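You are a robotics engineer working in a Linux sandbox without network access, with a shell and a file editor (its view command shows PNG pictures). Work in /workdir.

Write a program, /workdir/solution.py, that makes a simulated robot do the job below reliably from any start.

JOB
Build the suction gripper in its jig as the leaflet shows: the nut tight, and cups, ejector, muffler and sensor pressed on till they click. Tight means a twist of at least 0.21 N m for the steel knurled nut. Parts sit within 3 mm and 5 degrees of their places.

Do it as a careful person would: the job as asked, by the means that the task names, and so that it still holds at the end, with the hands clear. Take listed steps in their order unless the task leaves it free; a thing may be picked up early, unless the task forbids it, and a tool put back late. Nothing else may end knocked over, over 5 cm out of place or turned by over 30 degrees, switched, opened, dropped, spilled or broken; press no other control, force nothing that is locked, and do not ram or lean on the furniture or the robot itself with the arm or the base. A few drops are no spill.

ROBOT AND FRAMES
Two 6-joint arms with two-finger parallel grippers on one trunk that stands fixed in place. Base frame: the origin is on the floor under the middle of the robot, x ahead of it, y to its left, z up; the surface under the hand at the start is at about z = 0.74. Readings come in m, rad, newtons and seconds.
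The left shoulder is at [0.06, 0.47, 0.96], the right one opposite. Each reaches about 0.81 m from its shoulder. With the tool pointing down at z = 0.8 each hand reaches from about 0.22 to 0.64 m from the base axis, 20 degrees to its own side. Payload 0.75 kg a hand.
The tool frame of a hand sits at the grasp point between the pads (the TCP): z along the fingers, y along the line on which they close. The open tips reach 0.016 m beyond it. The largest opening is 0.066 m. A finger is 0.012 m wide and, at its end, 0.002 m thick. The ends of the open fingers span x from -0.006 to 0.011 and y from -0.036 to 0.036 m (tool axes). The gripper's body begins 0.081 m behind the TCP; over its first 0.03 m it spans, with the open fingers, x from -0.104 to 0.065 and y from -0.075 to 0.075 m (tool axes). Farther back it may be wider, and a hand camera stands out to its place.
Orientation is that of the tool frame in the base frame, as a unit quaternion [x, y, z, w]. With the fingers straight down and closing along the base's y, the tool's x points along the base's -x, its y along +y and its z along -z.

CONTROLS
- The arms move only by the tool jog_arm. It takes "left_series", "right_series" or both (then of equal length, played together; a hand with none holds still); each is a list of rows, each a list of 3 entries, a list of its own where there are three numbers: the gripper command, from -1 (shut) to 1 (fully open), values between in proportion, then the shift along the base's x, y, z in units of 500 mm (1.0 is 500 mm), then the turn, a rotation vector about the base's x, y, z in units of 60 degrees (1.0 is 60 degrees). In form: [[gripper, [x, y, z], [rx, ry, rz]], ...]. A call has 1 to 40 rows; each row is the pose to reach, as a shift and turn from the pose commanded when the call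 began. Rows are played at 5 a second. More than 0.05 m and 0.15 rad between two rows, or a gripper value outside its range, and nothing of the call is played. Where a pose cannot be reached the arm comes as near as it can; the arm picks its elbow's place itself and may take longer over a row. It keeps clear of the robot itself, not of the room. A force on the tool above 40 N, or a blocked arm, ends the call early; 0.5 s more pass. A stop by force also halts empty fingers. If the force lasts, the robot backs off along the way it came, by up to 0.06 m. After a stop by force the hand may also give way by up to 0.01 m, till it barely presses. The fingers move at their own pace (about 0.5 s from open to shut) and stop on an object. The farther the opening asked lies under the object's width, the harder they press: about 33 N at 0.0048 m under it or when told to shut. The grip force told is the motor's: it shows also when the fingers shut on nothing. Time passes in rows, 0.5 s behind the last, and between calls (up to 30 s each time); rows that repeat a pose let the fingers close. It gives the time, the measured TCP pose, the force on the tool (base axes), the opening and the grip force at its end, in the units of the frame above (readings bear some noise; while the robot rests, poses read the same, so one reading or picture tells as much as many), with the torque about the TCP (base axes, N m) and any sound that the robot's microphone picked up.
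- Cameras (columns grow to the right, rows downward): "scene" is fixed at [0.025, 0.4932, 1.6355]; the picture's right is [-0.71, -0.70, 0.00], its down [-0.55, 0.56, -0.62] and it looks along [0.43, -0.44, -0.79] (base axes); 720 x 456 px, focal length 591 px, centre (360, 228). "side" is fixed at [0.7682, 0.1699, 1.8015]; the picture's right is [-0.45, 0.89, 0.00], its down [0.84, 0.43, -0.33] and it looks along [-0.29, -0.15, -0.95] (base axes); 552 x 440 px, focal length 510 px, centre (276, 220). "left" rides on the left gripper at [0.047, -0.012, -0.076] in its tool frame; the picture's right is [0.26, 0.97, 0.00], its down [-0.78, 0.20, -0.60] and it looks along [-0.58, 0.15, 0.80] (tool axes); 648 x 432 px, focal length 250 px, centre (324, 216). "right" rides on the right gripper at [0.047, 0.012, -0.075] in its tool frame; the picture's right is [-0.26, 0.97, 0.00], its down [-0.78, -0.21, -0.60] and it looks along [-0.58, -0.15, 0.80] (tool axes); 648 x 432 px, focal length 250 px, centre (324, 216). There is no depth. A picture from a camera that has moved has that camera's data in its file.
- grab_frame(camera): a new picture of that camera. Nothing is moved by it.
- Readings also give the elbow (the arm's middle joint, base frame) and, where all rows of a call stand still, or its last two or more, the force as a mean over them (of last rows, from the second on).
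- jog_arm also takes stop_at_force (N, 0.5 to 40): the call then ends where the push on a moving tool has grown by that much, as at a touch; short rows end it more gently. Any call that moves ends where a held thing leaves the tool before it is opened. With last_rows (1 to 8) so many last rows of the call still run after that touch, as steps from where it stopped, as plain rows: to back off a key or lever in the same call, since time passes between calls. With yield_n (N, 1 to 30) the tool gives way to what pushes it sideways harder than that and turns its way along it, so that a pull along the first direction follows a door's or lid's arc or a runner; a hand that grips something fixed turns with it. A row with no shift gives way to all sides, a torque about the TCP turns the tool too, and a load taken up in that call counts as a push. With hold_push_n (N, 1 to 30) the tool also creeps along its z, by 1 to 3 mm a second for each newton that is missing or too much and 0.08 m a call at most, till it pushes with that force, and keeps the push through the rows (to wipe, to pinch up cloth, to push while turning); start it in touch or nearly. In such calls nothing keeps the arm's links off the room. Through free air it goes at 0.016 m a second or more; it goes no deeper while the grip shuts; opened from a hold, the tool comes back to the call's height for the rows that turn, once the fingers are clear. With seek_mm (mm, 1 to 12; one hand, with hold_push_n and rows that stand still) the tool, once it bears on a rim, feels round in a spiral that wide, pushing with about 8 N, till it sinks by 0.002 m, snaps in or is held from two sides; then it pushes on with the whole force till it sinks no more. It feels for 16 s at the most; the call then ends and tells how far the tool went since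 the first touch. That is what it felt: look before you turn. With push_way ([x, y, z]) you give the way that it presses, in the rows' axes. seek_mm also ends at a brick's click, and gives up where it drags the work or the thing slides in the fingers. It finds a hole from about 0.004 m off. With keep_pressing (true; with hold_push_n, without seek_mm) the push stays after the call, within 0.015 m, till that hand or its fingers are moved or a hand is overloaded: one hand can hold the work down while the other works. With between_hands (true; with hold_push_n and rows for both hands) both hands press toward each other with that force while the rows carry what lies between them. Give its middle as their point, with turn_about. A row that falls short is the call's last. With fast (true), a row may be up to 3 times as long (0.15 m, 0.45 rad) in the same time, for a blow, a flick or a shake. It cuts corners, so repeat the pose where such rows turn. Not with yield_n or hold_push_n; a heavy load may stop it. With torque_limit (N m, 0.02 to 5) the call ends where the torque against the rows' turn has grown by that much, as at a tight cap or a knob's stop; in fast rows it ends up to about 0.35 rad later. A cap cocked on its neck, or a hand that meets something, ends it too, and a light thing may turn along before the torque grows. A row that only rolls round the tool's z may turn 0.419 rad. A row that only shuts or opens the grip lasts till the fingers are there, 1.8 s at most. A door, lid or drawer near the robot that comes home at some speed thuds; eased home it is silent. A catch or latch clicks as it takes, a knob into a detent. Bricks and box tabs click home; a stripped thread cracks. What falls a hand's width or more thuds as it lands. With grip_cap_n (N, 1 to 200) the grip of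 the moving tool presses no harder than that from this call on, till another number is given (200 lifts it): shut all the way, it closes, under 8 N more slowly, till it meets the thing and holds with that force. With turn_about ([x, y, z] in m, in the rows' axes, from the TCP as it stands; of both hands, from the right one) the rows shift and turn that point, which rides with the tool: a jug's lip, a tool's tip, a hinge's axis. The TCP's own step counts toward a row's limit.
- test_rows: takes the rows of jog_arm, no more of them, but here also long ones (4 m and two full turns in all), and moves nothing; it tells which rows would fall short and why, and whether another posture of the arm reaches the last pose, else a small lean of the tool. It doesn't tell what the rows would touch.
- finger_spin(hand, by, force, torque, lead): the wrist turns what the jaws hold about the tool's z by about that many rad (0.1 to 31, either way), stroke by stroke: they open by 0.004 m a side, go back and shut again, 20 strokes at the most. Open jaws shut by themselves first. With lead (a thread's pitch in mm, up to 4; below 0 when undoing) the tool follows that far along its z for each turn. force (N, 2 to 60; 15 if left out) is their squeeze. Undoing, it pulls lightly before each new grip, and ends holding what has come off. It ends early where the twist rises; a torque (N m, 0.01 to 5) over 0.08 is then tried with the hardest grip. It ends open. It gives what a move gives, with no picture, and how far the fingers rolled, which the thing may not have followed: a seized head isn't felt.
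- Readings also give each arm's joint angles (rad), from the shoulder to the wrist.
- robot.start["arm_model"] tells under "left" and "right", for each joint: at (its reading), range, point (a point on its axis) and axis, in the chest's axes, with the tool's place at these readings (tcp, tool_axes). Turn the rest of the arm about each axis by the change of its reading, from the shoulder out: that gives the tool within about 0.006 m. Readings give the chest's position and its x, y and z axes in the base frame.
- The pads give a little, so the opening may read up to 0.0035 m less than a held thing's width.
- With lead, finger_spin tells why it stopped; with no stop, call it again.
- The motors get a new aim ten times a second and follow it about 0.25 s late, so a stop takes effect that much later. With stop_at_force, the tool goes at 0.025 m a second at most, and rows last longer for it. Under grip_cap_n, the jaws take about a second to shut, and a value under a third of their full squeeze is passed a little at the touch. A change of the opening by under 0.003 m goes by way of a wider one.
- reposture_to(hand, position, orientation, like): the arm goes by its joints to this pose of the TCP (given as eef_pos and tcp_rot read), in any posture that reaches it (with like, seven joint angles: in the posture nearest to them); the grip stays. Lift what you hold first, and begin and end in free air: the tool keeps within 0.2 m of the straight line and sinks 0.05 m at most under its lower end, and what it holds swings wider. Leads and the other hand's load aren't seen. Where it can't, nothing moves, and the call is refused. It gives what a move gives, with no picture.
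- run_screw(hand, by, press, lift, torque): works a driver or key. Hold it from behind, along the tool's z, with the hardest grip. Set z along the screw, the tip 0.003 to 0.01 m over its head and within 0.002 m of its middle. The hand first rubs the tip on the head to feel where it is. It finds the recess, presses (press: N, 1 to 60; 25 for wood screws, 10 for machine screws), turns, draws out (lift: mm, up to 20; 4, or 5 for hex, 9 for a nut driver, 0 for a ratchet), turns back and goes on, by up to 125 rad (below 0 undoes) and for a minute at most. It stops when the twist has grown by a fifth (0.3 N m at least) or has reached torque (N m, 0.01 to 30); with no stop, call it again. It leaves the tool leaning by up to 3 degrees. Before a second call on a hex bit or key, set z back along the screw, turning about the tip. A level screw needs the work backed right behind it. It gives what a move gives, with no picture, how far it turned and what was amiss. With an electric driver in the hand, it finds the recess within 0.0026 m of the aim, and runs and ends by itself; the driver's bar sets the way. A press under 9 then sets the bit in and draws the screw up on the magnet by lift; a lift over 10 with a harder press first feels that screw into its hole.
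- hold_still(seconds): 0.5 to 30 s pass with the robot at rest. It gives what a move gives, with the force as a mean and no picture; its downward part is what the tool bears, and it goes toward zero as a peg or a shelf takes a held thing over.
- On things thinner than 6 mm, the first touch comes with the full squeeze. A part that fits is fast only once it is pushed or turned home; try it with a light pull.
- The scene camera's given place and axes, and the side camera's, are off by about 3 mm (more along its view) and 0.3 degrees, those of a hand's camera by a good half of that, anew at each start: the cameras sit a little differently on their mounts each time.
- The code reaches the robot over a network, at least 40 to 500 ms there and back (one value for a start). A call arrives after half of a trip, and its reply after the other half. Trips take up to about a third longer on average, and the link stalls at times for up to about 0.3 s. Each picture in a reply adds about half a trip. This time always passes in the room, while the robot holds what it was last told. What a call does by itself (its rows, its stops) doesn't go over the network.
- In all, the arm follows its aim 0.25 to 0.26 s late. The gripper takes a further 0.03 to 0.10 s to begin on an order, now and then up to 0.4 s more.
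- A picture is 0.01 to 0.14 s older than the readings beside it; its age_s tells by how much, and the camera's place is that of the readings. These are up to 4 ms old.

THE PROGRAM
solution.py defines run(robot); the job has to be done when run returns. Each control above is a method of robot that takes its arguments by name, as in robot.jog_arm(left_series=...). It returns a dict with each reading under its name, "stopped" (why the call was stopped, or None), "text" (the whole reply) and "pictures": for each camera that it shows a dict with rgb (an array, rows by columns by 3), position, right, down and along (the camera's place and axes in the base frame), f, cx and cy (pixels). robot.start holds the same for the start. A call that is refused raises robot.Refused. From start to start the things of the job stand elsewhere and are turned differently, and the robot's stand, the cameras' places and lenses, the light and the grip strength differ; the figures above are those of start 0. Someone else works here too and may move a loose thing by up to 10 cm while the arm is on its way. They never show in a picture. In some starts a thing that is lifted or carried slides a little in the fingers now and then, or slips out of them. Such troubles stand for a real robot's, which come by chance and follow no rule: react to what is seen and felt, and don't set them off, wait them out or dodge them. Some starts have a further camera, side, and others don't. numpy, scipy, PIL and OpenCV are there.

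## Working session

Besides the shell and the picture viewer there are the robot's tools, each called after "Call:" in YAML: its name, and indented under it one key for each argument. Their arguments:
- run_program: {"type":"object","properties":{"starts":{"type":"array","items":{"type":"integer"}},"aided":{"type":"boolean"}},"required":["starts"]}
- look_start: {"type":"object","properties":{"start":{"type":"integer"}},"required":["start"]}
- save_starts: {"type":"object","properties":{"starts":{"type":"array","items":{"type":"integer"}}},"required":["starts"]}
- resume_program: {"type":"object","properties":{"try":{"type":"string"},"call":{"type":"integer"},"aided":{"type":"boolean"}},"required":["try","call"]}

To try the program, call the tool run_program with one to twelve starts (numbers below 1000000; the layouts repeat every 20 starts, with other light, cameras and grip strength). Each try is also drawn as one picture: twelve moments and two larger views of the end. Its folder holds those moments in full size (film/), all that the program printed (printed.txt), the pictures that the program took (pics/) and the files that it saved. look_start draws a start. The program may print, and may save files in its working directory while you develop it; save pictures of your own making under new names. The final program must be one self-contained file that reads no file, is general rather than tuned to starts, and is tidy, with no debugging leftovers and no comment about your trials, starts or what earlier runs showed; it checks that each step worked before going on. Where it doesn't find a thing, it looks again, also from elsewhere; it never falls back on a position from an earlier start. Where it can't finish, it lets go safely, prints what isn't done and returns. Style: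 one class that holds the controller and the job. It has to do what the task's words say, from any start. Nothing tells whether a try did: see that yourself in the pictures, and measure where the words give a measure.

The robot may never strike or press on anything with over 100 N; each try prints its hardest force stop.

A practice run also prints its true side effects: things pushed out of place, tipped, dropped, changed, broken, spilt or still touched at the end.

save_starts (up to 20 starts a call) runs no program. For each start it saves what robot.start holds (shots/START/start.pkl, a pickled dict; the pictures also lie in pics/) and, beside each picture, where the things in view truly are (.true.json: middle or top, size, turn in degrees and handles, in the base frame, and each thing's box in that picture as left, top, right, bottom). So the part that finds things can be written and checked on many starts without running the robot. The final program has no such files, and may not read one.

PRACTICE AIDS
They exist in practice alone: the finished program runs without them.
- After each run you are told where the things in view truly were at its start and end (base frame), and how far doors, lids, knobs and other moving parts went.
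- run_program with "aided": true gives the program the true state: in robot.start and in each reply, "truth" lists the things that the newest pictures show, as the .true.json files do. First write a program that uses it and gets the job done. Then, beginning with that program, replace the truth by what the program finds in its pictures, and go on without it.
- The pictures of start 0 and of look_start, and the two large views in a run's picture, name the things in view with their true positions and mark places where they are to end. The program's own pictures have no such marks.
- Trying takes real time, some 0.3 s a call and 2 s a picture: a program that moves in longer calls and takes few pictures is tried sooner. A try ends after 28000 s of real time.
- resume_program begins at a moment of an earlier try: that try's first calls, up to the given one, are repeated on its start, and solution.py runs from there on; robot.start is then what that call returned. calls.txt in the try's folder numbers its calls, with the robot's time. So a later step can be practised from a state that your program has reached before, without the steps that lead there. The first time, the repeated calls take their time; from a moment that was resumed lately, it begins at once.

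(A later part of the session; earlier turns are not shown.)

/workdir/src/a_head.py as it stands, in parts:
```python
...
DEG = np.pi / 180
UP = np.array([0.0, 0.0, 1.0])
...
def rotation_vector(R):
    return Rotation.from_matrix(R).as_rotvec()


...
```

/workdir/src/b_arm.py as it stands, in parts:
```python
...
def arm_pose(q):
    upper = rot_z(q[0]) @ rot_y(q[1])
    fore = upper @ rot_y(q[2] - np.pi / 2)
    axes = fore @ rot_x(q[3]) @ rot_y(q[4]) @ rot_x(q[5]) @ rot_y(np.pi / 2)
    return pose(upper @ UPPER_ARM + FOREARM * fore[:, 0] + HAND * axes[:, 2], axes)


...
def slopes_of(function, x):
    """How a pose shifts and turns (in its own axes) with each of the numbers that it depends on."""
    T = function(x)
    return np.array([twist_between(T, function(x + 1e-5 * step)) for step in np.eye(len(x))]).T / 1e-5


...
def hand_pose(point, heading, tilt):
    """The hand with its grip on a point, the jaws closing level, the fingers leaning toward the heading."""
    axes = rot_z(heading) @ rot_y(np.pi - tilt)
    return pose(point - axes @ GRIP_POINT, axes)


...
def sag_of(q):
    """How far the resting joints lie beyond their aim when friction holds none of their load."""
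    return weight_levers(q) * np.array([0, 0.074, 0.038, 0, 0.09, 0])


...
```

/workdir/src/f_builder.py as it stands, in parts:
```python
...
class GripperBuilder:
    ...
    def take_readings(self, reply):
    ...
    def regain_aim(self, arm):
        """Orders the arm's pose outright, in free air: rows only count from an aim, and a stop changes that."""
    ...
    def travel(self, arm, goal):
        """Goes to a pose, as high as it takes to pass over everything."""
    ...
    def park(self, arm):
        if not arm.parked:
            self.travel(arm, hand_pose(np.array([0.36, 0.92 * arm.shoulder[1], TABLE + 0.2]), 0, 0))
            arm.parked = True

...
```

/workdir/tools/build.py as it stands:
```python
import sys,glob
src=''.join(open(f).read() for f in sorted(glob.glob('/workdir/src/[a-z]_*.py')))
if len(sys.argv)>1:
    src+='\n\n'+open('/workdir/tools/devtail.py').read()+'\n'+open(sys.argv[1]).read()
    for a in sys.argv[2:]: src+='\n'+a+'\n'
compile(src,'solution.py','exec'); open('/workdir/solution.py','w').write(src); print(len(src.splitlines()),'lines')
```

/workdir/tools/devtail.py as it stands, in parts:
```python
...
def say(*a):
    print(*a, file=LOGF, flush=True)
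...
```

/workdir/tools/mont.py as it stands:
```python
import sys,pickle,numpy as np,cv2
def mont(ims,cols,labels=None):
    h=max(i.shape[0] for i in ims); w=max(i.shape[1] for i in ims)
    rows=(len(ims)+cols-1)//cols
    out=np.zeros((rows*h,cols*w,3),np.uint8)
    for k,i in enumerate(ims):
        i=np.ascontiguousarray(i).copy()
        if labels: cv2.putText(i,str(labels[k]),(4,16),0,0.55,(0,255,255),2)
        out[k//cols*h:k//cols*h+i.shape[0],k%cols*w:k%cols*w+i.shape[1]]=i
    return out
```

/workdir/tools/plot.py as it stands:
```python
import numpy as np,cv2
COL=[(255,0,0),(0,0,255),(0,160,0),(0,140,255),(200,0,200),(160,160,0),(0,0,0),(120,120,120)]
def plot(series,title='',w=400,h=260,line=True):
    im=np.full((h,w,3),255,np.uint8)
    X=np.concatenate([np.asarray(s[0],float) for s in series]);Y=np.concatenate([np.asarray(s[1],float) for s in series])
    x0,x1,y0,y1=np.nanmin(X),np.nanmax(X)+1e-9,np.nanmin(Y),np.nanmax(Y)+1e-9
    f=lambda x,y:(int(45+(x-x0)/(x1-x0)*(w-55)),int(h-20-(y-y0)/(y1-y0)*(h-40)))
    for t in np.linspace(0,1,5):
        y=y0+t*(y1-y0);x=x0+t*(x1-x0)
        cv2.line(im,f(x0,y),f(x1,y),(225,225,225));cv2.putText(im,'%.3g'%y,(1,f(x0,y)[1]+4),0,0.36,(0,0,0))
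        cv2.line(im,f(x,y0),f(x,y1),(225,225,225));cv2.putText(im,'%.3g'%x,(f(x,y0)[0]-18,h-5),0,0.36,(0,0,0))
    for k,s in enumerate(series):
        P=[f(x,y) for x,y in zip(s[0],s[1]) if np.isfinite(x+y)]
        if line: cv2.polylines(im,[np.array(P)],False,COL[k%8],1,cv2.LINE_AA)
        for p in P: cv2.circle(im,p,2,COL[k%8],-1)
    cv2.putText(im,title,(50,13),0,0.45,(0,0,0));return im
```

```bash
cd /workdir && cat > /tmp/n1.py <<'EOF'
exec(open('/workdir/tools/dev.py').read())
out=pickle.load(open('/workdir/runs/018_start0/noise.pkl','rb'))
q0=out[0][2]+sag_of(out[0][2]); print(q0)
J=slopes_of(arm_pose,q0); R=arm_pose(q0)[:3,:3]; J=np.kron(np.eye(2),R)@J
np.set_printoptions(precision=1)
for tag,q,aim,F,M,t in out:
    print(tag.ljust(6),((q-q0)*1e3).round(0),'xyz',(J@(q-q0))[:3]*1e3,'F',F,M,t)
EOF
python3 /tmp/n1.py; grep '#' runs/018_start0/log.txt | cut -c1-200 | head -20
```

```text
[ 0.813  0.894  0.725 -0.193  1.37   0.924]
one    [ 1.  2. -8. -1.  8.  2.] xyz [-0.1  0.2  1.3] F [-10.1, -12.6, -4.1] [0.33, -0.25, 0.08] 17.6
one    [  1.   3. -11.  -1.   9.   1.] xyz [0.  0.3 1.5] F [-10.5, -11.2, -4.1] [0.3, -0.26, 0.09] 18.4
one    [ 1.  2. -9. -3.  7.  2.] xyz [0.2 0.3 1.6] F [-9.2, -11.2, -4.4] [0.27, -0.21, 0.09] 19.2
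one    [  1.   2. -10.  -3.   8.   2.] xyz [0.2 0.4 1.9] F [-8.5, -9.5, -2.3] [0.29, -0.2, 0.05] 20.0
one    [  1.   3. -13.  -3.  10.   2.] xyz [0.4 0.5 2.1] F [-8.0, -9.1, -2.9] [0.29, -0.17, 0.06] 20.8
one    [  1.   3. -14.  -3.  11.   2.] xyz [0.3 0.6 2.4] F [-6.7, -8.4, -3.2] [0.21, -0.18, 0.08] 21.6
one    [  1.   4. -16.  -3.  12.   1.] xyz [0.4 0.7 2.6] F [-6.5, -6.6, -3.3] [0.24, -0.17, 0.04] 22.4
one    [  1.   2. -13.  -2.   9.   1.] xyz [0.4 0.7 2.7] F [-5.9, -6.5, -3.4] [0.19, -0.17, 0.05] 23.2
one    [  1.   2. -11.  -2.   8.   2.] xyz [0.3 0.7 2.4] F [11.3, 14.9, 3.7] [-0.31, 0.3, -0.07] 24.0
one    [  1.   3. -13.  -3.  10.   2.] xyz [0.3 0.6 2.3] F [12.8, 13.1, 2.7] [-0.25, 0.26, -0.09] 24.8
one    [  2.   3. -12.  -3.  10.   2.] xyz [0.2 0.6 2.2] F [11.6, 11.2, 2.9] [-0.28, 0.26, -0.05] 25.6
one    [  2.   3. -12.  -3.   9.   2.] xyz [0.2 0.6 2.1] F [9.2, 11.4, 3.5] [-0.23, 0.23, -0.05] 26.4
one    [  1.   2. -11.  -3.   9.   2.] xyz [0.1 0.5 2. ] F [9.2, 9.6, 2.6] [-0.25, 0.24, -0.07] 27.2
one    [  2.   2. -10.  -3.   8.   2.] xyz [0.  0.5 2. ] F [9.6, 9.5, 1.8] [-0.25, 0.19, -0.06] 28.0
one    [  2.   2. -10.  -3.   8.   2.] xyz [0.  0.5 1.9] F [8.5, 9.0, 2.0] [-0.22, 0.2, -0.02] 28.8
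one    [  2.   2. -10.  -3.   8.   2.] xyz [0.  0.5 1.9] F [7.7, 9.5, 1.6] [-0.22, 0.19, -0.03] 29.6
one    [ 1.  2. -8. -3.  7.  2.] xyz [0.1 0.3 1.6] F [7.0, 8.1, 2.3] [-0.21, 0.19, -0.04] 30.4
one    [ 1.  1. -6. -3.  6.  3.] xyz [0.  0.1 1.6] F [6.4, 7.2, 1.8] [-0.17, 0.19, -0.05] 31.1
one    [ 1.  1. -6. -3.  6.  3.] xyz [0.  0.1 1.6] F [6.4, 6.5, 1.8] [-0.2, 0.18, -0.07] 31.9
one    [ 1.  1. -6. -3.  6.  3.] xyz [0.  0.1 1.6] F [6.7, 6.9, 1.1] [-0.19, 0.16, -0.04] 32.7
still  [ 1. -2. -2. -2.  2.  0.] xyz [0.  0.1 1.6] F [6.1, 5.3, 1.8] [-0.16, 0.19, -0.02] 33.8
still  [ 1. -2. -2. -2.  2.  0.] xyz [0.  0.1 1.6] F [5.6, 5.7, 0.8] [-0.15, 0.14, -0.04] 34.9
still  [ 1. -2. -2. -2.  2.  0.] xyz [0.  0.1 1.6] F [5.1, 5.0, 1.0] [-0.14, 0.14, 0.0] 36.0
still  [ 1. -2. -2. -2.  2.  0.] xyz [0.  0.1 1.6] F [5.5, 5.1, 0.7] [-0.13, 0.12, -0.01] 37.1
still  [ 1. -2. -2. -2.  2.  0.] xyz [0.  0.1 1.6] F [3.5, 4.2, 0.3] [-0.12, 0.11, -0.04] 38.2
still  [ 1. -2. -2. -2.  2.  0.] xyz [0.  0.1 1.6] F [3.9, 4.0, 0.2] [-0.14, 0.11, 0.01] 39.3
five   [ 1. -2. -2. -2.  2.  0.] xyz [0.  0.1 1.7] F [4.0, 3.5, 0.0] [-0.08, 0.11, -0.02] 40.9
five   [ 1. -2. -2. -2.  2.  0.] xyz [0.  0.1 1.7] F [2.5, 4.6, 1.1] [-0.06, 0.08, -0.03] 42.5
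five   [ 1. -2. -2. -2.  3.  0.] xyz [0.  0.1 1.8] F [3.4, 2.8, -0.8] [-0.09, 0.1, -0.02] 44.1
five   [ 1.  1. -7. -3.  6.  2.] xyz [0.  0.2 1.8] F [2.9, 3.0, 0.4] [-0.06, 0.09, -0.03] 45.7
five   [ 1. -1. -4. -2.  4.  2.] xyz [0.  0.2 1.9] F [2.8, 2.3, 0.4] [-0.06, 0.07, 0.01] 47.3
five   [ 1. -1. -4. -2.  4.  2.] xyz [0.  0.2 2. ] F [1.8, 2.8, -0.2] [-0.06, 0.08, -0.04] 48.9
five   [ 1. -1. -4. -2.  4.  2.] xyz [0.  0.2 2. ] F [2.1, 3.0, -0.4] [-0.05, 0.07, 0.0] 50.5
five   [ 1. -3. -1. -4.  1.  3.] xyz [0.  0.2 2.1] F [2.2, 2.6, -0.9] [-0.05, 0.06, -0.02] 52.0
five   [ 1. -1. -5. -3.  4.  3.] xyz [0.2 0.5 2.3] F [2.4, 2.7, -0.4] [-0.07, 0.01, -0.03] 53.6
five   [ 1. -1. -5. -3.  4.  3.] xyz [0.2 0.5 2.3] F [1.0, 2.2, -0.4] [-0.05, 0.04, -0.03] 55.2
five   [ 1. -0. -6. -3.  4.  3.] xyz [0.3 0.5 2.4] F [2.5, 1.9, -0.4] [-0.06, 0.05, 0.01] 56.8
five   [ 1. -0. -7. -3.  5.  3.] xyz [0.3 0.5 2.5] F [1.9, 1.5, 0.5] [-0.07, 0.0, 0.01] 58.4
five   [ 1.  0. -8. -3.  5.  3.] xyz [0.3 0.6 2.5] F [1.7, 1.1, -0.4] [-0.05, 0.03, -0.02] 60.0
five   [ 1. -0. -8. -3.  5.  3.] xyz [0.3 0.6 2.6] F [1.6, 1.9, -0.3] [-0.02, 0.02, 0.0] 61.6
five   [ 1. -0. -8. -3.  5.  3.] xyz [0.3 0.6 2.6] F [1.0, 1.1, 0.9] [-0.02, 0.03, 0.0] 63.2
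five   [ 1. -0. -8. -3.  6.  2.] xyz [0.3 0.6 2.7] F [2.5, 1.2, -0.3] [-0.01, 0.02, 0.02] 64.8
five   [ 1. -0. -9. -3.  6.  2.] xyz [0.3 0.6 2.8] F [1.6, 1.3, -0.5] [-0.02, 0.03, 0.02] 66.4
five   [ 1. -0. -9. -3.  6.  2.] xyz [0.3 0.6 2.8] F [1.2, 0.4, 0.5] [0.0, 0.01, 0.05] 68.0
five   [ 1. -4. -1. -2.  1.  3.] xyz [-0.1  0.5  3. ] F [2.1, 1.3, -0.2] [-0.02, 0.05, 0.0] 69.6
five   [ 1. -4. -1. -2.  1.  3.] xyz [-0.1  0.5  3. ] F [-0.6, 1.2, 0.1] [0.02, 0.01, 0.04] 71.2
stopf  [ 1. -4. -1. -2.  1.  3.] xyz [-0.1  0.5  3. ] F [0.9, 1.6, -0.3] [-0.01, 0.03, 0.01] 72.0
stopf  [ 1. -4. -1. -2.  2.  3.] xyz [-0.1  0.5  3.1] F [0.6, 0.9, -1.1] [0.0, 0.04, 0.0] 72.8
stopf  [ 1. -4. -1. -2.  2.  3.] xyz [-0.1  0.5  3.1] F [1.8, 1.5, -0.3] [-0.02, 0.0, 0.0] 73.5
stopf  [ 1. -4. -1. -2.  2.  3.] xyz [-0.1  0.5  3.1] F [1.1, 0.5, -0.2] [-0.04, 0.01, -0.01] 74.3
stopf  [ 1. -4. -1. -2.  2.  3.] xyz [-0.1  0.5  3.1] F [0.5, 0.5, -0.5] [-0.03, 0.04, -0.01] 75.1
stopf  [ 1. -4. -2. -2.  2.  3.] xyz [-0.1  0.5  3.2] F [0.5, 1.0, -0.5] [-0.02, 0.01, 0.01] 75.9
stopf  [ 1. -4. -2. -2.  2.  3.] xyz [-0.1  0.5  3.2] F [0.9, 1.2, -0.5] [-0.01, 0.0, 0.01] 76.7
stopf  [ 1. -4. -2. -2.  2.  3.] xyz [-0.1  0.5  3.2] F [0.6, 0.2, -0.4] [0.02, 0.0, 0.03] 77.5
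stopf  [ 1. -4. -2. -2.  2.  3.] xyz [0.  0.5 3.2] F [0.5, 1.1, -0.3] [0.01, 0.0, 0.02] 78.3
stopf  [ 1. -4. -2. -2.  2.  3.] xyz [0.  0.5 3.2] F [0.9, 1.5, -0.3] [-0.02, -0.01, 0.01] 79.1
stopf  [ 1. -4. -3. -2.  3.  3.] xyz [0.  0.5 3.3] F [0.7, 1.2, -0.5] [-0.01, 0.01, 0.03] 79.9
stopf  [ 1. -4. -3. -2.  3.  3.] xyz [0.  0.5 3.3] F [1.4, 1.4, 0.0] [-0.05, 0.03, 0.02] 80.7
stopf  [ 1. -4. -4. -2.  3.  3.] xyz [0.  0.6 3.3] F [0.8, 1.0, -0.6] [-0.03, -0.01, 0.01] 81.5
stopf  [ 1. -4. -4. -2.  3.  3.] xyz [0.  0.6 3.3] F [0.8, 0.1, -0.1] [0.05, 0.01, 0.03] 82.3
other  [ 1. -4. -4. -2.  3.  3.] xyz [0.  0.6 3.3] F [0.8, 0.2, -0.1] [0.03, 0.01, 0.02] 83.1
other  [ 1. -4. -4. -2.  3.  3.] xyz [0.  0.6 3.4] F [1.0, 1.4, -0.2] [-0.02, 0.01, 0.04] 83.9
other  [ 1. -4. -4. -2.  3.  3.] xyz [0.  0.6 3.4] F [-0.4, 0.4, 0.2] [-0.01, -0.01, 0.0] 84.7
other  [ 1. -4. -4. -2.  3.  3.] xyz [0.  0.6 3.4] F [0.7, 0.4, -0.1] [0.02, -0.02, -0.03] 85.5
other  [ 1. -4. -4. -2.  3.  3.] xyz [0.  0.6 3.4] F [1.2, 0.3, 0.0] [0.01, 0.01, -0.02] 86.2
other  [ 1. -4. -4. -2.  3.  3.] xyz [0.  0.6 3.4] F [1.1, 1.2, 0.1] [0.0, 0.01, -0.01] 87.0
other  [ 1. -4. -4. -2.  4.  2.] xyz [0.  0.6 3.5] F [0.9, 0.8, 0.3] [0.0, 0.0, 0.03] 87.8
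other  [ 1. -4. -4. -2.  4.  2.] xyz [0.  0.6 3.5] F [0.9, 1.0, 0.3] [0.0, -0.02, 0.02] 88.6
other  [ 2. -5. -1. -4.  1.  4.] xyz [0.  0.6 3.5] F [0.1, -0.1, -0.3] [-0.01, 0.06, -0.03] 89.4
other  [ 2. -5. -1. -4.  1.  4.] xyz [0.  0.6 3.5] F [0.3, 0.7, -0.4] [0.0, -0.01, 0.0] 90.2
other  [ 2. -5. -1. -4.  1.  4.] xyz [0.  0.6 3.5] F [0.6, 1.2, -0.4] [0.01, -0.02, 0.0] 91.0
other  [ 2. -5. -1. -4.  1.  4.] xyz [0.  0.6 3.5] F [0.7, 1.0, 0.1] [-0.04, 0.03, 0.01] 91.8
other  [ 2. -3. -4. -4.  2.  3.] xyz [0.3 0.7 3.4] F [-0.1, -0.2, -0.1] [-0.01, 0.02, -0.01] 92.6
other  [ 2. -3. -4. -4.  2.  3.] xyz [0.3 0.7 3.4] F [0.7, 0.5, 0.4] [-0.02, -0.02, 0.02] 93.4
tiny   [ 2. -3. -4. -4.  2.  3.] xyz [0.3 0.7 3.4] F [0.5, 0.4, -0.3] [-0.01, 0.04, 0.0] 94.2
tiny   [ 2. -3. -4. -4.  2.  3.] xyz [0.3 0.7 3.4] F [0.4, 0.6, 0.1] [0.0, 0.0, 0.04] 95.0
tiny   [ 2. -3. -4. -4.  2.  3.] xyz [0.3 0.7 3.4] F [1.3, 0.3, -0.9] [-0.02, 0.01, 0.02] 95.8
tiny   [ 2. -3. -4. -4.  2.  3.] xyz [0.3 0.7 3.4] F [0.1, 0.8, 0.7] [0.0, 0.02, 0.01] 96.6
tiny   [ 2. -3. -4. -4.  2.  3.] xyz [0.3 0.7 3.4] F [1.0, 0.3, -0.8] [-0.02, -0.01, 0.02] 97.3
tiny   [ 2. -3. -4. -4.  2.  3.] xyz [0.3 0.7 3.5] F [0.5, 0.9, -0.7] [0.0, -0.01, 0.02] 98.1
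tiny   [ 2. -3. -4. -4.  2.  3.] xyz [0.3 0.7 3.5] F [0.0, 0.8, 0.2] [-0.03, -0.02, -0.01] 98.9
tiny   [ 2. -3. -4. -4.  2.  3.] xyz [0.3 0.7 3.5] F [0.3, -0.1, 0.1] [-0.03, 0.02, 0.01] 99.7
tiny   [ 2. -3. -4. -4.  2.  3.] xyz [0.3 0.7 3.5] F [0.5, 1.1, -0.1] [0.01, 0.01, 0.02] 100.5
tiny   [ 2. -3. -4. -4.  2.  3.] xyz [0.3 0.7 3.5] F [1.3, 0.6, -0.3] [0.01, -0.07, 0.0] 101.3
tiny   [ 2. -3. -4. -4.  2.  3.] xyz [0.3 0.7 3.5] F [1.1, 1.5, -0.6] [-0.04, -0.05, -0.04] 102.1
tiny   [ 2. -3. -4. -4.  2.  3.] xyz [0.3 0.7 3.5] F [0.6, 1.5, -0.1] [-0.01, -0.01, 0.04] 102.9
tiny   [ 2. -3. -4. -4.  2.  3.] xyz [0.3 0.7 3.5] F [0.5, 1.2, 0.9] [0.02, -0.03, 0.0] 103.7
tiny   [ 2. -3. -5. -4.  3.  3.] xyz [0.3 0.7 3.6] F [0.3, 0.8, 0.1] [0.01, 0.02, 0.02] 104.5
tiny   [ 2. -3. -5. -4.  3.  3.] xyz [0.3 0.7 3.6] F [1.6, 0.4, -0.2] [0.02, 0.0, -0.02] 105.3
tiny   [ 2. -3. -5. -4.  3.  3.] xyz [0.3 0.7 3.6] F [0.8, 0.7, 0.2] [0.0, 0.0, 0.01] 106.1
tiny   [ 2. -3. -5. -4.  3.  3.] xyz [0.3 0.7 3.6] F [-0.2, 0.4, 0.1] [0.01, -0.02, -0.01] 106.9
tiny   [ 2. -3. -5. -4.  3.  3.] xyz [0.3 0.7 3.6] F [0.5, 0.1, -0.2] [0.0, -0.01, 0.02] 107.7
tiny   [ 2. -3. -5. -4.  3.  3.] xyz [0.3 0.7 3.6] F [-3.2, -2.5, -0.8] [0.18, -0.19, 0.04] 108.5
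tiny   [ 2. -3. -5. -4.  3.  3.] xyz [0.3 0.7 3.7] F [1.5, 1.4, 0.0] [-0.02, -0.03, 0.01] 109.3
back   [ 2. -3. -5. -4.  3.  3.] xyz [0.3 0.7 3.7] F [1.1, 0.8, 0.1] [0.0, 0.0, 0.01] 110.3
back   [ 2. -4. -4. -4.  3.  3.] xyz [0.3 0.7 3.8] F [1.0, 0.6, 0.9] [-0.02, 0.07, 0.0] 111.2
back   [ 2. -4. -4. -4.  3.  3.] xyz [0.3 0.7 3.8] F [2.8, 2.6, 0.8] [-0.09, 0.08, 0.03] 112.2
back   [ 2. -4. -3. -4.  2.  3.] xyz [0.2 0.6 3.8] F [3.7, 4.2, 0.4] [-0.1, 0.07, -0.01] 113.2
back   [ 2. -4. -3. -4.  2.  3.] xyz [0.2 0.6 3.8] F [3.3, 2.7, 0.8] [-0.06, 0.04, 0.02] 114.2
back   [ 2. -4. -4. -4.  3.  3.] xyz [0.3 0.7 3.8] F [-1.0, -1.2, -1.2] [0.12, -0.09, 0.02] 115.2
back   [  1.  -3. -10.  -1.   7.   3.] xyz [0.3 0.9 5. ] F [-11.3, -12.0, -3.2] [0.2, -0.12, 0.07] 116.2
back   [  1.  -3. -10.  -1.   8.   3.] xyz [0.3 0.9 5.1] F [1.0, 1.4, 0.0] [-0.07, 0.02, 0.01] 117.2
back   [  1.  -3. -10.  -1.   8.   3.] xyz [0.3 0.9 5.1] F [1.7, 1.9, 0.4] [-0.07, 0.07, -0.01] 118.2
back   [  1.  -3. -10.  -1.   7.   3.] xyz [0.3 0.9 5. ] F [5.2, 5.9, 2.0] [-0.23, 0.23, -0.04] 119.2
back   [  1.  -3. -10.  -1.   7.   3.] xyz [0.3 0.9 5. ] F [5.6, 6.8, 2.9] [-0.21, 0.2, -0.08] 120.2
back   [ 1. -4. -8. -1.  7.  3.] xyz [0.3 0.8 4.9] F [6.3, 7.7, 3.0] [-0.3, 0.28, -0.06] 121.2
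back   [ 1. -4. -8. -1.  6.  1.] xyz [0.3 0.8 4.8] F [7.5, 8.6, 2.6] [-0.28, 0.27, -0.05] 122.2
back   [ 1. -4. -7. -1.  5.  2.] xyz [0.2 0.8 4.7] F [3.3, 3.4, 1.6] [-0.12, 0.1, -0.05] 123.2
back   [ 2. -3. -2. -2.  4.  3.] xyz [-0.5  0.3  2.5] F [12.3, 12.8, 3.7] [-0.26, 0.31, -0.07] 124.2
back   [ 2. -4. -0. -2.  3.  3.] xyz [-0.6  0.3  2.4] F [-3.7, -4.2, -1.2] [-0.06, 0.05, 0.01] 125.2
back   [ 2. -5.  2. -4.  1.  4.] xyz [-0.5  0.3  2.6] F [-4.5, -4.9, -1.2] [-0.03, 0.01, 0.0] 126.2
back   [ 2. -5.  0. -4.  2.  4.] xyz [-0.4  0.3  2.7] F [10.9, 12.2, 2.7] [-0.29, 0.22, -0.03] 127.2
back   [ 2. -5.  0. -4.  2.  4.] xyz [-0.4  0.3  2.7] F [-7.0, -7.7, -3.4] [0.07, -0.05, 0.06] 128.1
back   [ 1. -5.  0. -3.  2.  3.] xyz [-0.2 -0.   3.1] F [-9.5, -10.6, -3.8] [0.13, -0.11, 0.02] 129.1
yield  [ 1. -6.  2. -2.  0.  3.] xyz [-0.1  0.1  3.2] F [-8.5, -9.3, -2.6] [0.13, -0.08, 0.02] 129.9
yield  [ 1. -5. -0. -2.  2.  2.] xyz [0.  0.2 3.4] F [0.1, 0.4, 0.2] [-0.04, 0.08, 0.0] 130.9
yield  [ 1. -6.  2. -2.  1.  3.] xyz [-0.1  0.1  3.3] F [7.0, 8.5, 2.5] [-0.22, 0.17, -0.05] 131.7
yield  [ 1. -6.  2. -2.  0.  3.] xyz [-0.1  0.1  3.2] F [7.1, 7.6, 2.0] [-0.16, 0.17, -0.05] 132.5
yield  [ 1. -6.  2. -2.  0.  3.] xyz [-0.1  0.1  3.2] F [6.1, 6.7, 2.4] [-0.21, 0.16, -0.04] 133.3
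yield  [ 1. -5. -1. -3.  3.  3.] xyz [-0.2  0.1  3.1] F [5.6, 6.4, 1.0] [-0.16, 0.19, -0.04] 134.1
yield  [ 1. -5. -0. -3.  3.  3.] xyz [-0.2  0.1  3. ] F [6.8, 6.1, 1.1] [-0.17, 0.14, -0.03] 134.9
yield  [ 1. -5.  1. -3.  2.  3.] xyz [-0.2 -0.   3. ] F [4.9, 5.7, 1.8] [-0.17, 0.13, -0.01] 135.7
yield  [ 1. -5.  1. -3.  2.  3.] xyz [-0.2 -0.   3. ] F [4.6, 5.1, 1.3] [-0.17, 0.13, -0.06] 136.5
yield  [ 1. -5.  1. -3.  2.  3.] xyz [-0.2 -0.   2.9] F [5.6, 4.0, 1.9] [-0.12, 0.13, 0.01] 137.3
yield  [ 1. -5.  1. -3.  2.  3.] xyz [-0.2 -0.   2.9] F [4.4, 4.7, 1.5] [-0.16, 0.14, -0.03] 138.1
yield  [ 1. -6.  2. -4.  1.  3.] xyz [-0.3 -0.   2.9] F [4.8, 5.2, 0.3] [-0.14, 0.09, -0.01] 138.9
yield  [ 1. -6.  2. -4.  1.  3.] xyz [-0.3 -0.   2.9] F [3.1, 4.4, 1.3] [-0.13, 0.1, -0.05] 139.7
yield  [ 1. -6.  2. -4.  1.  3.] xyz [-0.3 -0.   2.9] F [3.2, 4.4, 0.9] [-0.13, 0.14, 0.05] 140.4
repos  [ 1. -4. -9. -2.  9.  4.] xyz [-0.   0.6  5.3] F [-12.5, -13.1, -4.5] [0.26, -0.26, 0.04] 141.2
repos  [  1.  -4. -12.  -2.  12.   2.] xyz [0.2 0.4 6.3] F [-12.2, -14.1, -5.0] [0.27, -0.22, 0.04] 142.1
repos  [  1.  -5. -20.  -0.  19.   2.] xyz [0.4 0.6 8.9] F [-13.6, -14.4, -4.6] [0.27, -0.27, 0.04] 142.8
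repos  [  1.  -5. -20.  -0.  20.   2.] xyz [0.4 0.6 9.1] F [1.6, 0.2, -1.4] [0.15, -0.12, 0.04] 143.7
repos  [  1.  -6. -19.  -0.  19.   2.] xyz [0.3 0.5 9.2] F [-4.9, -4.7, -3.4] [0.29, -0.28, 0.06] 144.4
repos  [  1.  -5. -21.  -0.  20.   2.] xyz [0.4 0.6 9.3] F [-3.7, -4.9, -3.6] [0.23, -0.27, 0.11] 145.2
repos  [  0.  -4. -23.  -0.  22.   2.] xyz [0.5 0.6 9.7] F [-3.4, -3.9, -3.3] [0.25, -0.27, 0.08] 146.0
repos  [  0.  -4. -24.  -0.  23.   2.] xyz [0.5 0.6 9.9] F [-3.0, -3.1, -2.8] [0.2, -0.23, 0.08] 146.8
repos  [  0.  -5. -24.  -0.  23.   2.] xyz [ 0.5  0.6 10. ] F [-3.0, -3.1, -2.6] [0.22, -0.23, 0.08] 147.6
repos  [  1.  -4. -26.  -0.  24.   1.] xyz [ 0.5  0.7 10.2] F [-2.8, -2.8, -2.6] [0.18, -0.17, 0.05] 148.4
repos  [  1.  -5. -25.  -2.  26.   2.] xyz [ 0.1  0.5 10.4] F [-6.6, -8.8, -4.8] [0.27, -0.28, 0.06] 149.2
repos  [  1.  -5. -28.  -2.  27.   1.] xyz [ 0.7  0.8 11.9] F [1.4, 1.4, 0.2] [0.03, -0.01, 0.0] 150.0
repos  [  0.  -6. -28.   0.  28.   0.] xyz [ 0.5  0.6 12. ] F [-8.7, -9.4, -4.7] [0.29, -0.28, 0.05] 150.8
repos  [  1.  -6. -29.  -3.  29.   2.] xyz [ 0.5  0.5 12.2] F [-8.7, -9.7, -4.2] [0.23, -0.31, 0.03] 151.6
```

```bash
cd /workdir && cat > exp6.py <<'EOF'
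def job(b):
    r=b.robot; arm=b.right; out=[]
    b.park(b.left); b.park(arm)
    b.travel(arm, hand_pose(np.array([0.50,-0.06,0.88]),-5*DEG,14*DEG))
    b.regain_aim(arm)
    def note(tag,rep):
        b.take_readings(rep); out.append((tag,arm.q.copy(),arm.aim.copy(),rep['right_force'],rep['right_moment'],rep['clock'],rep['right_joint angles'],rep['right_eef_pos'],rep['right_tcp_rot']))
    u=np.array([np.cos(arm.q[0]),np.sin(arm.q[0]),0]); v=np.cross(UP,u)
    def row(d): return [1.0,((-u+v*0.7)*d/500).tolist(),[0,0,0]]
    for tag,ds in (('r10',[10,10,0]),('r2',[10,10,8,6,4,2,0]),('r.5',[10,10,6,4,3,2,1.5,1,.5,0]),('r2s',[10,10,8,6,4,2,0,0,0,0]),('r.1',[10,10,6,4,3,2,1.5,1,.8,.6,.5,.4,.3,.2,.1,0])):
        for k in range(14): note(tag,r.jog_arm(right_series=[row(d) for d in ds]))
    g=r.grab_frame(camera='right'); say({k:v for k,v in g.items() if k!='pictures'}); say({k:v for k,v in g['pictures']['right'].items() if k!='rgb'})
    pickle.dump(out,open('noise.pkl','wb'))
EOF
python3 tools/build.py exp6.py
```

```text
1577 lines
```

Call:
run_program:
  starts: [0]
  aided: true

```text
start 0: the program ran to its end; ended at 188 s after 77 calls; force stops 0; side effects: none; picture: runs/019_start0/film.png
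truly, at the start (base frame, m): round tool flange middle [0.415, -0.173, 0.767], turned -69.0 degrees; orange gripper frame middle [0.606, -0.197, 0.761], turned -93.0 degrees; steel cup stem middle [0.594, 0.439, 0.779], turned -90.0 degrees; red spring sleeve middle [0.534, 0.439, 0.758], turned -90.0 degrees; steel cup stem middle [0.595, 0.384, 0.779], turned -90.0 degrees; red spring sleeve middle [0.535, 0.384, 0.758], turned -90.0 degrees; steel cup stem middle [0.595, 0.329, 0.779], turned -90.0 degrees; red spring sleeve middle [0.535, 0.329, 0.758], turned -90.0 degrees; steel cup stem middle [0.596, 0.274, 0.779], turned -90.0 degrees; red spring sleeve middle [0.536, 0.274, 0.758], turned -90.0 degrees; blue suction cup middle [0.474, 0.438, 0.764], turned -90.0 degrees; blue suction cup middle [0.475, 0.383, 0.764], turned -90.0 degrees; blue suction cup middle [0.475, 0.328, 0.764], turned -90.0 degrees; blue suction cup middle [0.476, 0.273, 0.764], turned -90.0 degrees; steel knurled nut middle [0.403, -0.247, 0.747], turned -90.0 degrees; black vacuum ejector middle [0.464, -0.295, 0.752], turned -112.0 degrees
truly, at the end (base frame, m): round tool flange middle [0.415, -0.173, 0.767], turned -69.0 degrees; orange gripper frame middle [0.606, -0.197, 0.761], turned -93.0 degrees; steel cup stem middle [0.594, 0.439, 0.779], turned -90.0 degrees; red spring sleeve middle [0.534, 0.439, 0.758], turned -90.0 degrees; steel cup stem middle [0.595, 0.384, 0.779], turned -90.0 degrees; red spring sleeve middle [0.535, 0.384, 0.758], turned -90.0 degrees; steel cup stem middle [0.595, 0.329, 0.779], turned -90.0 degrees; red spring sleeve middle [0.535, 0.329, 0.758], turned -90.0 degrees; steel cup stem middle [0.596, 0.274, 0.779], turned -90.0 degrees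; red spring sleeve middle [0.536, 0.274, 0.758], turned -90.0 degrees; blue suction cup middle [0.474, 0.438, 0.764], turned -90.0 degrees; blue suction cup middle [0.475, 0.383, 0.764], turned -90.0 degrees; blue suction cup middle [0.475, 0.328, 0.764], turned -90.0 degrees; blue suction cup middle [0.476, 0.273, 0.764], turned -90.0 degrees; steel knurled nut middle [0.403, -0.247, 0.747], turned -90.0 degrees; black vacuum ejector middle [0.464, -0.295, 0.752], turned -112.0 degrees
calls 77
```

```bash
cd /workdir && cat > /tmp/n2.py <<'EOF'
exec(open('/workdir/tools/dev.py').read())
out=pickle.load(open(sys.argv[1],'rb'))
q0=out[0][2]+sag_of(out[0][2]); print(q0)
J=slopes_of(arm_pose,q0); R=arm_pose(q0)[:3,:3]; J=np.kron(np.eye(2),R)@J
np.set_printoptions(precision=1)
for tag,q,aim,F,M,t,ja,p,qt in out:
    j=np.delete(ja,2)
    print(tag.ljust(6),((q-q0)*1e3).round(0),((j-q0)*1e3).round(0),'xyz',(J@(q-q0))[:3]*1e3,p,qt)
EOF
python3 /tmp/n2.py runs/019_start0/noise.pkl; tail -5 runs/019_start0/log.txt | cut -c1-900
```

```text
[ 0.814  0.892  0.728 -0.196  1.37   0.923]
r10    [  3. -25.  20.  -1. -10.   6.] [  3. -26.  22.   1. -12.   6.] xyz [-1.7  1.   8.9] [0.4986, -0.0585, 0.9026] [0.043, 0.991, 0.001, 0.128]
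r10    [  3. -24.   7.  -1.  -4.   6.] [  3. -25.   9.   1.  -5.   4.] xyz [-0.5  1.7 12.3] [0.4998, -0.0578, 0.906] [0.044, 0.991, 0.003, 0.13]
r10    [  3. -22.   7.  -1.  -6.   4.] [  3. -23.   7.   1.  -5.   4.] xyz [-0.4  2.  11.3] [0.4999, -0.0575, 0.905] [0.043, 0.991, 0.003, 0.13]
r10    [  4. -24.  11.   1.  -6.   5.] [  3. -25.  14.   1.  -9.   6.] xyz [-1.2  2.1 11. ] [0.4991, -0.0574, 0.9047] [0.043, 0.991, 0.003, 0.129]
r10    [  3. -24.  16.   1.  -9.   5.] [  3. -25.  17.   1.  -9.   6.] xyz [-1.4  1.4  9.3] [0.4989, -0.0581, 0.903] [0.043, 0.991, 0.002, 0.128]
r10    [  5. -25.  12.  -1.  -7.   7.] [  5. -26.  12.   1.  -7.   6.] xyz [-1.7  2.6 11.6] [0.4986, -0.0569, 0.9053] [0.043, 0.991, 0.003, 0.13]
r10    [  5. -24.   9.   0.  -7.   6.] [  5. -23.   7.   1.  -3.   6.] xyz [-1.5  3.1 11.8] [0.4988, -0.0564, 0.9055] [0.043, 0.991, 0.004, 0.13]
r10    [  4. -26.  10.  -1.  -4.   7.] [  3. -26.   9.   1.  -3.   4.] xyz [-1.2  2.  12.6] [0.4991, -0.0575, 0.9063] [0.044, 0.991, 0.003, 0.13]
r10    [  4. -21.   2.  -1.  -1.   6.] [  3. -23.   3.   1.  -2.   4.] xyz [-0.5  2.3 12.4] [0.4998, -0.0572, 0.9061] [0.044, 0.991, 0.003, 0.13]
r10    [  4. -24.   5.  -1.  -2.   6.] [  3. -25.   7.   1.  -3.   4.] xyz [-0.8  2.1 12.6] [0.4995, -0.0574, 0.9063] [0.044, 0.991, 0.003, 0.13]
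r10    [  3. -19.  -6.  -1.   4.   5.] [  3. -21.  -4.   1.   4.   2.] xyz [-0.1  2.6 13.3] [0.5002, -0.057, 0.907] [0.044, 0.991, 0.003, 0.13]
r10    [  3. -18.  -6.  -1.   3.   4.] [  3. -19.  -4.   1.   2.   2.] xyz [ 0.1  2.5 12.8] [0.5004, -0.057, 0.9065] [0.044, 0.991, 0.003, 0.13]
r10    [  4. -24.   7.  -1.  -4.   6.] [  3. -23.   5.   1.  -3.   4.] xyz [-0.8  2.  12.3] [0.4995, -0.0575, 0.906] [0.044, 0.991, 0.003, 0.13]
r10    [  3. -21.  -1.  -1.   1.   4.] [  3. -23.   2.   1.  -0.   2.] xyz [ 0.   2.  12.8] [0.5003, -0.0575, 0.9065] [0.044, 0.991, 0.003, 0.13]
r2     [  2. -24.   6.  -1.  -3.   5.] [  1. -26.   9.   1.  -5.   2.] xyz [-0.2  1.4 12.7] [0.5001, -0.0581, 0.9064] [0.044, 0.991, 0.003, 0.13]
r2     [  3. -26.  11.  -1.  -7.   6.] [  3. -26.  10.   1.  -5.   4.] xyz [-0.6  1.5 11.8] [0.4997, -0.058, 0.9055] [0.044, 0.991, 0.003, 0.13]
r2     [  3. -28.  18.  -1. -11.   5.] [  3. -28.  16.   1.  -9.   4.] xyz [-0.9  1.2 11.3] [0.4994, -0.0583, 0.905] [0.043, 0.991, 0.003, 0.13]
r2     [  2. -25.   9.   1.  -6.   5.] [  1. -25.   7.   1.  -3.   2.] xyz [-0.2  1.6 12.6] [0.5001, -0.0579, 0.9063] [0.044, 0.991, 0.004, 0.13]
r2     [  3. -29.  17.  -1.  -9.   5.] [  3. -30.  16.   1.  -7.   4.] xyz [-1.   1.2 12.1] [0.4993, -0.0583, 0.9058] [0.043, 0.991, 0.003, 0.13]
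r2     [  3. -26.   8.   0.  -4.   6.] [  3. -25.   7.   1.  -3.   4.] xyz [-0.8  2.2 13. ] [0.4995, -0.0574, 0.9067] [0.044, 0.991, 0.004, 0.13]
r2     [  3. -27.  11.   0.  -7.   6.] [  3. -25.   9.   1.  -5.   4.] xyz [-0.9  2.  12.5] [0.4994, -0.0575, 0.9062] [0.044, 0.991, 0.004, 0.13]
r2     [  4. -27.  12.   0.  -7.   7.] [  3. -26.   9.   1.  -5.   4.] xyz [-1.1  2.2 12.6] [0.4992, -0.0574, 0.9063] [0.044, 0.991, 0.004, 0.13]
r2     [  2. -24.   7.   0.  -6.   5.] [  1. -23.   5.   1.  -3.   2.] xyz [-0.2  1.9 12.1] [0.5001, -0.0576, 0.9058] [0.044, 0.991, 0.004, 0.13]
r2     [  4. -25.   9.   0.  -7.   7.] [  3. -25.   9.   1.  -5.   4.] xyz [-0.9  2.4 11.9] [0.4994, -0.0571, 0.9056] [0.044, 0.991, 0.004, 0.13]
r2     [  3. -25.   9.   0.  -7.   4.] [  3. -23.   3.   1.  -3.   4.] xyz [-0.5  2.1 12. ] [0.4998, -0.0574, 0.9057] [0.043, 0.991, 0.004, 0.13]
r2     [  3. -29.  17.   0. -10.   7.] [  3. -26.  12.   1.  -5.   4.] xyz [-1.   1.6 12.1] [0.4993, -0.0579, 0.9058] [0.044, 0.991, 0.004, 0.13]
r2     [  2. -24.   7.   0.  -5.   5.] [  3. -23.   5.   1.  -3.   4.] xyz [-0.3  2.  12.2] [0.5, -0.0575, 0.9059] [0.044, 0.991, 0.004, 0.13]
r2     [  1. -24.   9.   1.  -7.   4.] [  1. -23.   5.   1.  -5.   2.] xyz [ 0.2  1.5 11.7] [0.5005, -0.058, 0.9054] [0.044, 0.991, 0.004, 0.13]
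r.5    [  3. -25.  11.  -1.  -6.   5.] [  3. -26.  12.   1.  -7.   4.] xyz [-0.8  1.8 11.9] [0.4995, -0.0577, 0.9056] [0.043, 0.991, 0.003, 0.13]
r.5    [  3. -27.  12.   0.  -8.   6.] [  3. -26.  12.   1.  -7.   4.] xyz [-0.8  1.9 12.1] [0.4995, -0.0576, 0.9058] [0.044, 0.991, 0.004, 0.13]
r.5    [  2. -21.   1.  -1.  -1.   5.] [  1. -21.   2.   1.  -2.   2.] xyz [ 0.1  1.9 12.1] [0.5004, -0.0576, 0.9058] [0.044, 0.991, 0.003, 0.13]
r.5    [  3. -24.   6.   0.  -5.   6.] [  3. -21.   2.   1.  -2.   4.] xyz [-0.6  2.3 12.4] [0.4997, -0.0572, 0.9061] [0.044, 0.991, 0.004, 0.13]
r.5    [  1. -21.   1.   1.  -2.   4.] [  1. -19.  -2.   1.  -0.   2.] xyz [ 0.4  1.9 12.5] [0.5007, -0.0576, 0.9062] [0.044, 0.991, 0.004, 0.13]
r.5    [  2. -26.  14.   1.  -7.   3.] [  1. -26.  14.   1.  -7.   4.] xyz [-0.7  1.1 11.6] [0.4996, -0.0584, 0.9053] [0.043, 0.991, 0.003, 0.129]
r.5    [  4. -21.  -1.  -1.   0.   6.] [  3. -23.   2.   1.  -0.   4.] xyz [-0.4  2.4 12.6] [0.4999, -0.0571, 0.9063] [0.044, 0.991, 0.003, 0.13]
r.5    [  4. -24.   7.  -1.  -4.   7.] [  3. -26.   9.   1.  -5.   4.] xyz [-0.9  2.1 12.3] [0.4994, -0.0574, 0.906] [0.044, 0.991, 0.003, 0.13]
r.5    [  3. -21.  -1.  -1.   1.   4.] [  3. -23.   2.   1.  -0.   2.] xyz [ 0.   2.  12.8] [0.5003, -0.0575, 0.9065] [0.044, 0.991, 0.003, 0.13]
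r.5    [  3. -21.   2.  -1.  -1.   5.] [  3. -23.   3.   1.  -2.   4.] xyz [-0.2  2.1 12.2] [0.5001, -0.0574, 0.9059] [0.044, 0.991, 0.003, 0.13]
r.5    [  3. -23.   6.  -1.  -4.   6.] [  3. -25.   9.   1.  -5.   4.] xyz [-0.6  2.  12.1] [0.4997, -0.0575, 0.9058] [0.044, 0.991, 0.003, 0.13]
r.5    [  4. -27.  14.  -1.  -7.   8.] [  5. -28.  14.   1.  -7.   6.] xyz [-1.5  2.  12.1] [0.4988, -0.0575, 0.9058] [0.044, 0.991, 0.003, 0.13]
r.5    [  3. -25.   7.  -1.  -3.   6.] [  3. -26.   9.   1.  -3.   4.] xyz [-0.6  1.6 12.9] [0.4997, -0.0579, 0.9066] [0.044, 0.991, 0.003, 0.13]
r.5    [  3. -23.   7.  -1.  -4.   6.] [  3. -25.   9.   1.  -5.   4.] xyz [-0.6  2.  11.9] [0.4997, -0.0575, 0.9056] [0.044, 0.991, 0.003, 0.13]
r2s    [  3. -18.  -5.  -1.   3.   4.] [  3. -19.  -5.   1.   2.   2.] xyz [ 0.1  2.4 12.8] [0.5004, -0.0571, 0.9065] [0.044, 0.991, 0.003, 0.13]
r2s    [  3. -22.   4.  -1.  -3.   5.] [  3. -25.   7.   1.  -3.   4.] xyz [-0.3  1.9 12.2] [0.5, -0.0576, 0.9059] [0.044, 0.991, 0.003, 0.13]
r2s    [  3. -20.   2.  -1.  -3.   6.] [  3. -23.   7.   1.  -5.   4.] xyz [-0.1  2.2 11.5] [0.5002, -0.0573, 0.9052] [0.044, 0.991, 0.003, 0.13]
r2s    [  3. -27.  13.  -1.  -7.   6.] [  3. -28.  16.   1.  -9.   4.] xyz [-0.8  1.4 12. ] [0.4995, -0.0581, 0.9057] [0.044, 0.991, 0.003, 0.13]
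r2s    [  2. -20.  -1.  -1.   1.   4.] [  1. -21.   2.   1.  -2.   2.] xyz [ 0.1  2.  12.7] [0.5004, -0.0575, 0.9064] [0.044, 0.991, 0.003, 0.13]
r2s    [  2. -26.   9.  -1.  -4.   5.] [  3. -26.  10.   1.  -5.   4.] xyz [-0.5  1.4 12.6] [0.4998, -0.0581, 0.9063] [0.044, 0.991, 0.003, 0.13]
r2s    [  3. -24.   7.  -1.  -3.   6.] [  3. -25.   9.   1.  -5.   4.] xyz [-0.5  1.7 12.6] [0.4998, -0.0578, 0.9063] [0.044, 0.991, 0.003, 0.13]
r2s    [  2. -26.   9.  -1.  -4.   5.] [  1. -26.  10.   1.  -5.   4.] xyz [-0.5  1.4 12.6] [0.4998, -0.0581, 0.9063] [0.044, 0.991, 0.003, 0.13]
r2s    [  2. -27.  13.  -1.  -6.   6.] [  1. -28.  14.   1.  -7.   4.] xyz [-0.6  1.1 12.4] [0.4997, -0.0584, 0.9061] [0.044, 0.991, 0.003, 0.13]
r2s    [  3. -26.  13.  -1.  -8.   7.] [  3. -26.  14.   1.  -9.   4.] xyz [-0.7  1.5 11.6] [0.4996, -0.058, 0.9053] [0.044, 0.991, 0.003, 0.13]
r2s    [  4. -24.   9.  -1.  -5.   7.] [  3. -26.  12.   1.  -7.   6.] xyz [-1.1  2.2 12. ] [0.4992, -0.0573, 0.9057] [0.044, 0.991, 0.003, 0.13]
r2s    [  3. -25.  10.  -1.  -6.   6.] [  3. -26.  10.   1.  -7.   4.] xyz [-0.6  1.7 11.7] [0.4997, -0.0578, 0.9054] [0.044, 0.991, 0.003, 0.13]
r2s    [  2. -20.  -1.  -1.   0.   4.] [  1. -21.   2.   1.  -2.   2.] xyz [ 0.3  1.9 12.4] [0.5006, -0.0576, 0.9061] [0.044, 0.991, 0.003, 0.13]
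r2s    [  3. -23.   3.  -1.  -2.   5.] [  1. -25.   5.   1.  -3.   4.] xyz [-0.2  1.8 12.5] [0.5001, -0.0577, 0.9062] [0.044, 0.991, 0.003, 0.13]
r.1    [  3. -22.   4.  -1.  -3.   6.] [  3. -25.   7.   1.  -3.   4.] xyz [-0.5  2.1 12.1] [0.4998, -0.0574, 0.9058] [0.044, 0.991, 0.003, 0.13]
r.1    [  3. -21.   2.  -1.  -2.   5.] [  1. -23.   3.   1.  -3.   4.] xyz [-0.1  2.  12. ] [0.5002, -0.0575, 0.9057] [0.044, 0.991, 0.003, 0.13]
r.1    [  3. -20.   1.  -1.  -2.   5.] [  3. -23.   3.   1.  -3.   4.] xyz [-0.1  2.2 11.8] [0.5002, -0.0573, 0.9055] [0.044, 0.991, 0.003, 0.13]
r.1    [  3. -26.  10.  -1.  -5.   6.] [  3. -26.  10.   1.  -5.   4.] xyz [-0.8  1.7 12.3] [0.4995, -0.0578, 0.906] [0.044, 0.991, 0.003, 0.13]
r.1    [  3. -22.   5.  -1.  -3.   6.] [  3. -25.   7.   1.  -3.   4.] xyz [-0.4  2.  12.1] [0.4999, -0.0575, 0.9058] [0.044, 0.991, 0.003, 0.13]
r.1    [  3. -24.   9.  -1.  -5.   7.] [  3. -26.  10.   1.  -7.   4.] xyz [-0.7  1.9 11.8] [0.4996, -0.0576, 0.9055] [0.044, 0.991, 0.003, 0.13]
r.1    [  3. -24.   7.  -1.  -3.   6.] [  3. -25.   9.   1.  -3.   4.] xyz [-0.5  1.8 12.3] [0.4998, -0.0577, 0.906] [0.044, 0.991, 0.003, 0.13]
r.1    [  3. -21.   1.  -1.  -0.   5.] [  3. -23.   3.   1.  -2.   2.] xyz [-0.2  2.1 12.5] [0.5001, -0.0574, 0.9062] [0.044, 0.991, 0.003, 0.13]
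r.1    [  4. -21.   5.  -1.  -4.   7.] [  3. -21.   5.   1.  -3.   4.] xyz [-0.5  2.3 11.3] [0.4998, -0.0572, 0.905] [0.044, 0.991, 0.003, 0.13]
r.1    [  4. -25.  12.  -1.  -7.   7.] [  3. -25.  10.   1.  -5.   4.] xyz [-1.   2.  11.4] [0.4993, -0.0575, 0.9051] [0.044, 0.991, 0.003, 0.13]
r.1    [  2. -25.   9.   0.  -6.   5.] [  3. -25.   5.   1.  -3.   4.] xyz [-0.3  1.8 12.2] [0.5, -0.0577, 0.9059] [0.044, 0.991, 0.004, 0.13]
r.1    [  2. -21.   2.   1.  -3.   5.] [  1. -19.  -2.   1.  -0.   2.] xyz [ 0.2  2.2 12. ] [0.5005, -0.0573, 0.9057] [0.044, 0.991, 0.004, 0.13]
r.1    [  3. -25.   8.   0.  -5.   6.] [  3. -23.   3.   1.  -2.   4.] xyz [-0.8  2.3 12.4] [0.4995, -0.0572, 0.9061] [0.044, 0.991, 0.004, 0.13]
r.1    [  3. -27.  12.   0.  -8.   6.] [  3. -26.   9.   1.  -5.   4.] xyz [-0.7  1.8 12.2] [0.4996, -0.0577, 0.9059] [0.044, 0.991, 0.004, 0.13]
4 travel right tcp [ 364.5 -432.   950.1] q [ 0.12 -0.1   2.06  0.    1.18  0.13] miss [ 0.5   0.49 -0.9 ] t 11.0
5 travel right tcp [500.4 -59.4 893.6] q [ 0.81  0.89  0.73 -0.2   1.37  0.92] miss [-0.82  0.71  1.96] t 16.0
{'stopped': None, 'text': 'taken', 'taken': '', 'truth': [{'name': 'round tool flange', 'centre': [0.415, -0.173, 0.767], 'size': [0.056, 0.056, 0.054], 'yaw': -69.0, 'tilt': 0, 'foot_top_z': [0.74, 0.794]}, {'name': 'orange gripper frame', 'centre': [0.606, -0.197, 0.761], 'size': [0.208, 0.122, 0.015], 'yaw': -93.0, 'tilt': 0, 'foot_top_z': [0.754, 0.769]}, {'name': 'steel cup stem', 'centre': [0.594, 0.439, 0.779], 'size': [0.016, 0.016, 0.062], 'yaw': -90.0, 'tilt': 0, 'foot_top_z': [0.748, 0.81]}, {'name': 'red spring sleeve', 'centre': [0.534, 0.439, 0.758], 'size': [0.018, 0.017, 0.02], 'yaw': -90.0, 'tilt': 0, 'foot_top_z': [0.748, 0.768]}, {'name': 'steel cup stem', 'centre': [0.595, 0.384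, 0.779], 'size': [0.016, 0.016, 0.062], 'yaw': -90.0, 'tilt': 0, 'foot_top_z': [0.748, 0.81]}, {'name': 'red spring sleeve', 'centre': [0.535, 0.384, 0.758], 'size': [0.018, 0.017, 0.02], 'yaw
{'position': array([ 0.44, -0.04,  0.97]), 'right': array([0.33, 0.94, 0.08]), 'down': array([ 0.57, -0.27,  0.77]), 'along': array([ 0.75, -0.21, -0.63]), 'f': 250.3, 'cx': 324.0, 'cy': 216.0, 'age_s': 0.034}
end 77 cpu 1
```

```bash
cd /workdir && cat > exp6.py <<'EOF'
def job(b):
    r=b.robot; arm=b.right; out=[]
    b.park(b.left); b.park(arm)
    b.travel(arm, hand_pose(np.array([0.508,-0.052,0.88]),-5*DEG,14*DEG))
    b.regain_aim(arm)
    def note(tag,rep):
        b.take_readings(rep); out.append((tag,arm.q.copy(),arm.aim.copy(),rep['right_force'],rep['right_moment'],rep['clock'],rep['right_joint angles'],rep['right_eef_pos'],rep['right_tcp_rot']))
    def go(ds,j=0,**k):
        S=arm_pose(arm.aim); rows=[]
        for d in ds:
            T=arm_pose(arm.aim+np.eye(6)[j]*d*1e-3)
            rows.append([1.0,((T[:3,3]-S[:3,3])/0.5).tolist(),(rotation_vector(T[:3,:3]@S[:3,:3].T)/(60*DEG)).tolist()])
        arm.aim=arm.aim+np.eye(6)[j]*ds[-1]*1e-3
        return r.jog_arm(right_series=rows,**k)
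    for tag,ds in (('1x10',[10]),('10x10',[10,0,10,0,10,0,10,0,10,0,10]),('1x2',[2]),('1x.7',[.7]),('8x.7',np.arange(1,9)*.7),('20x.3',np.arange(1,21)*.3)):
        for k in range(18): note(tag,go(np.array(ds)*(-1)**k))
    for k in range(18): note('roll',go([20*(-1)**k],5))
    for k in range(18): note('stopf',go([10*(-1)**k],stop_at_force=39))
    pickle.dump(out,open('noise.pkl','wb'))
EOF
python3 tools/build.py exp6.py
```

```text
1583 lines
```

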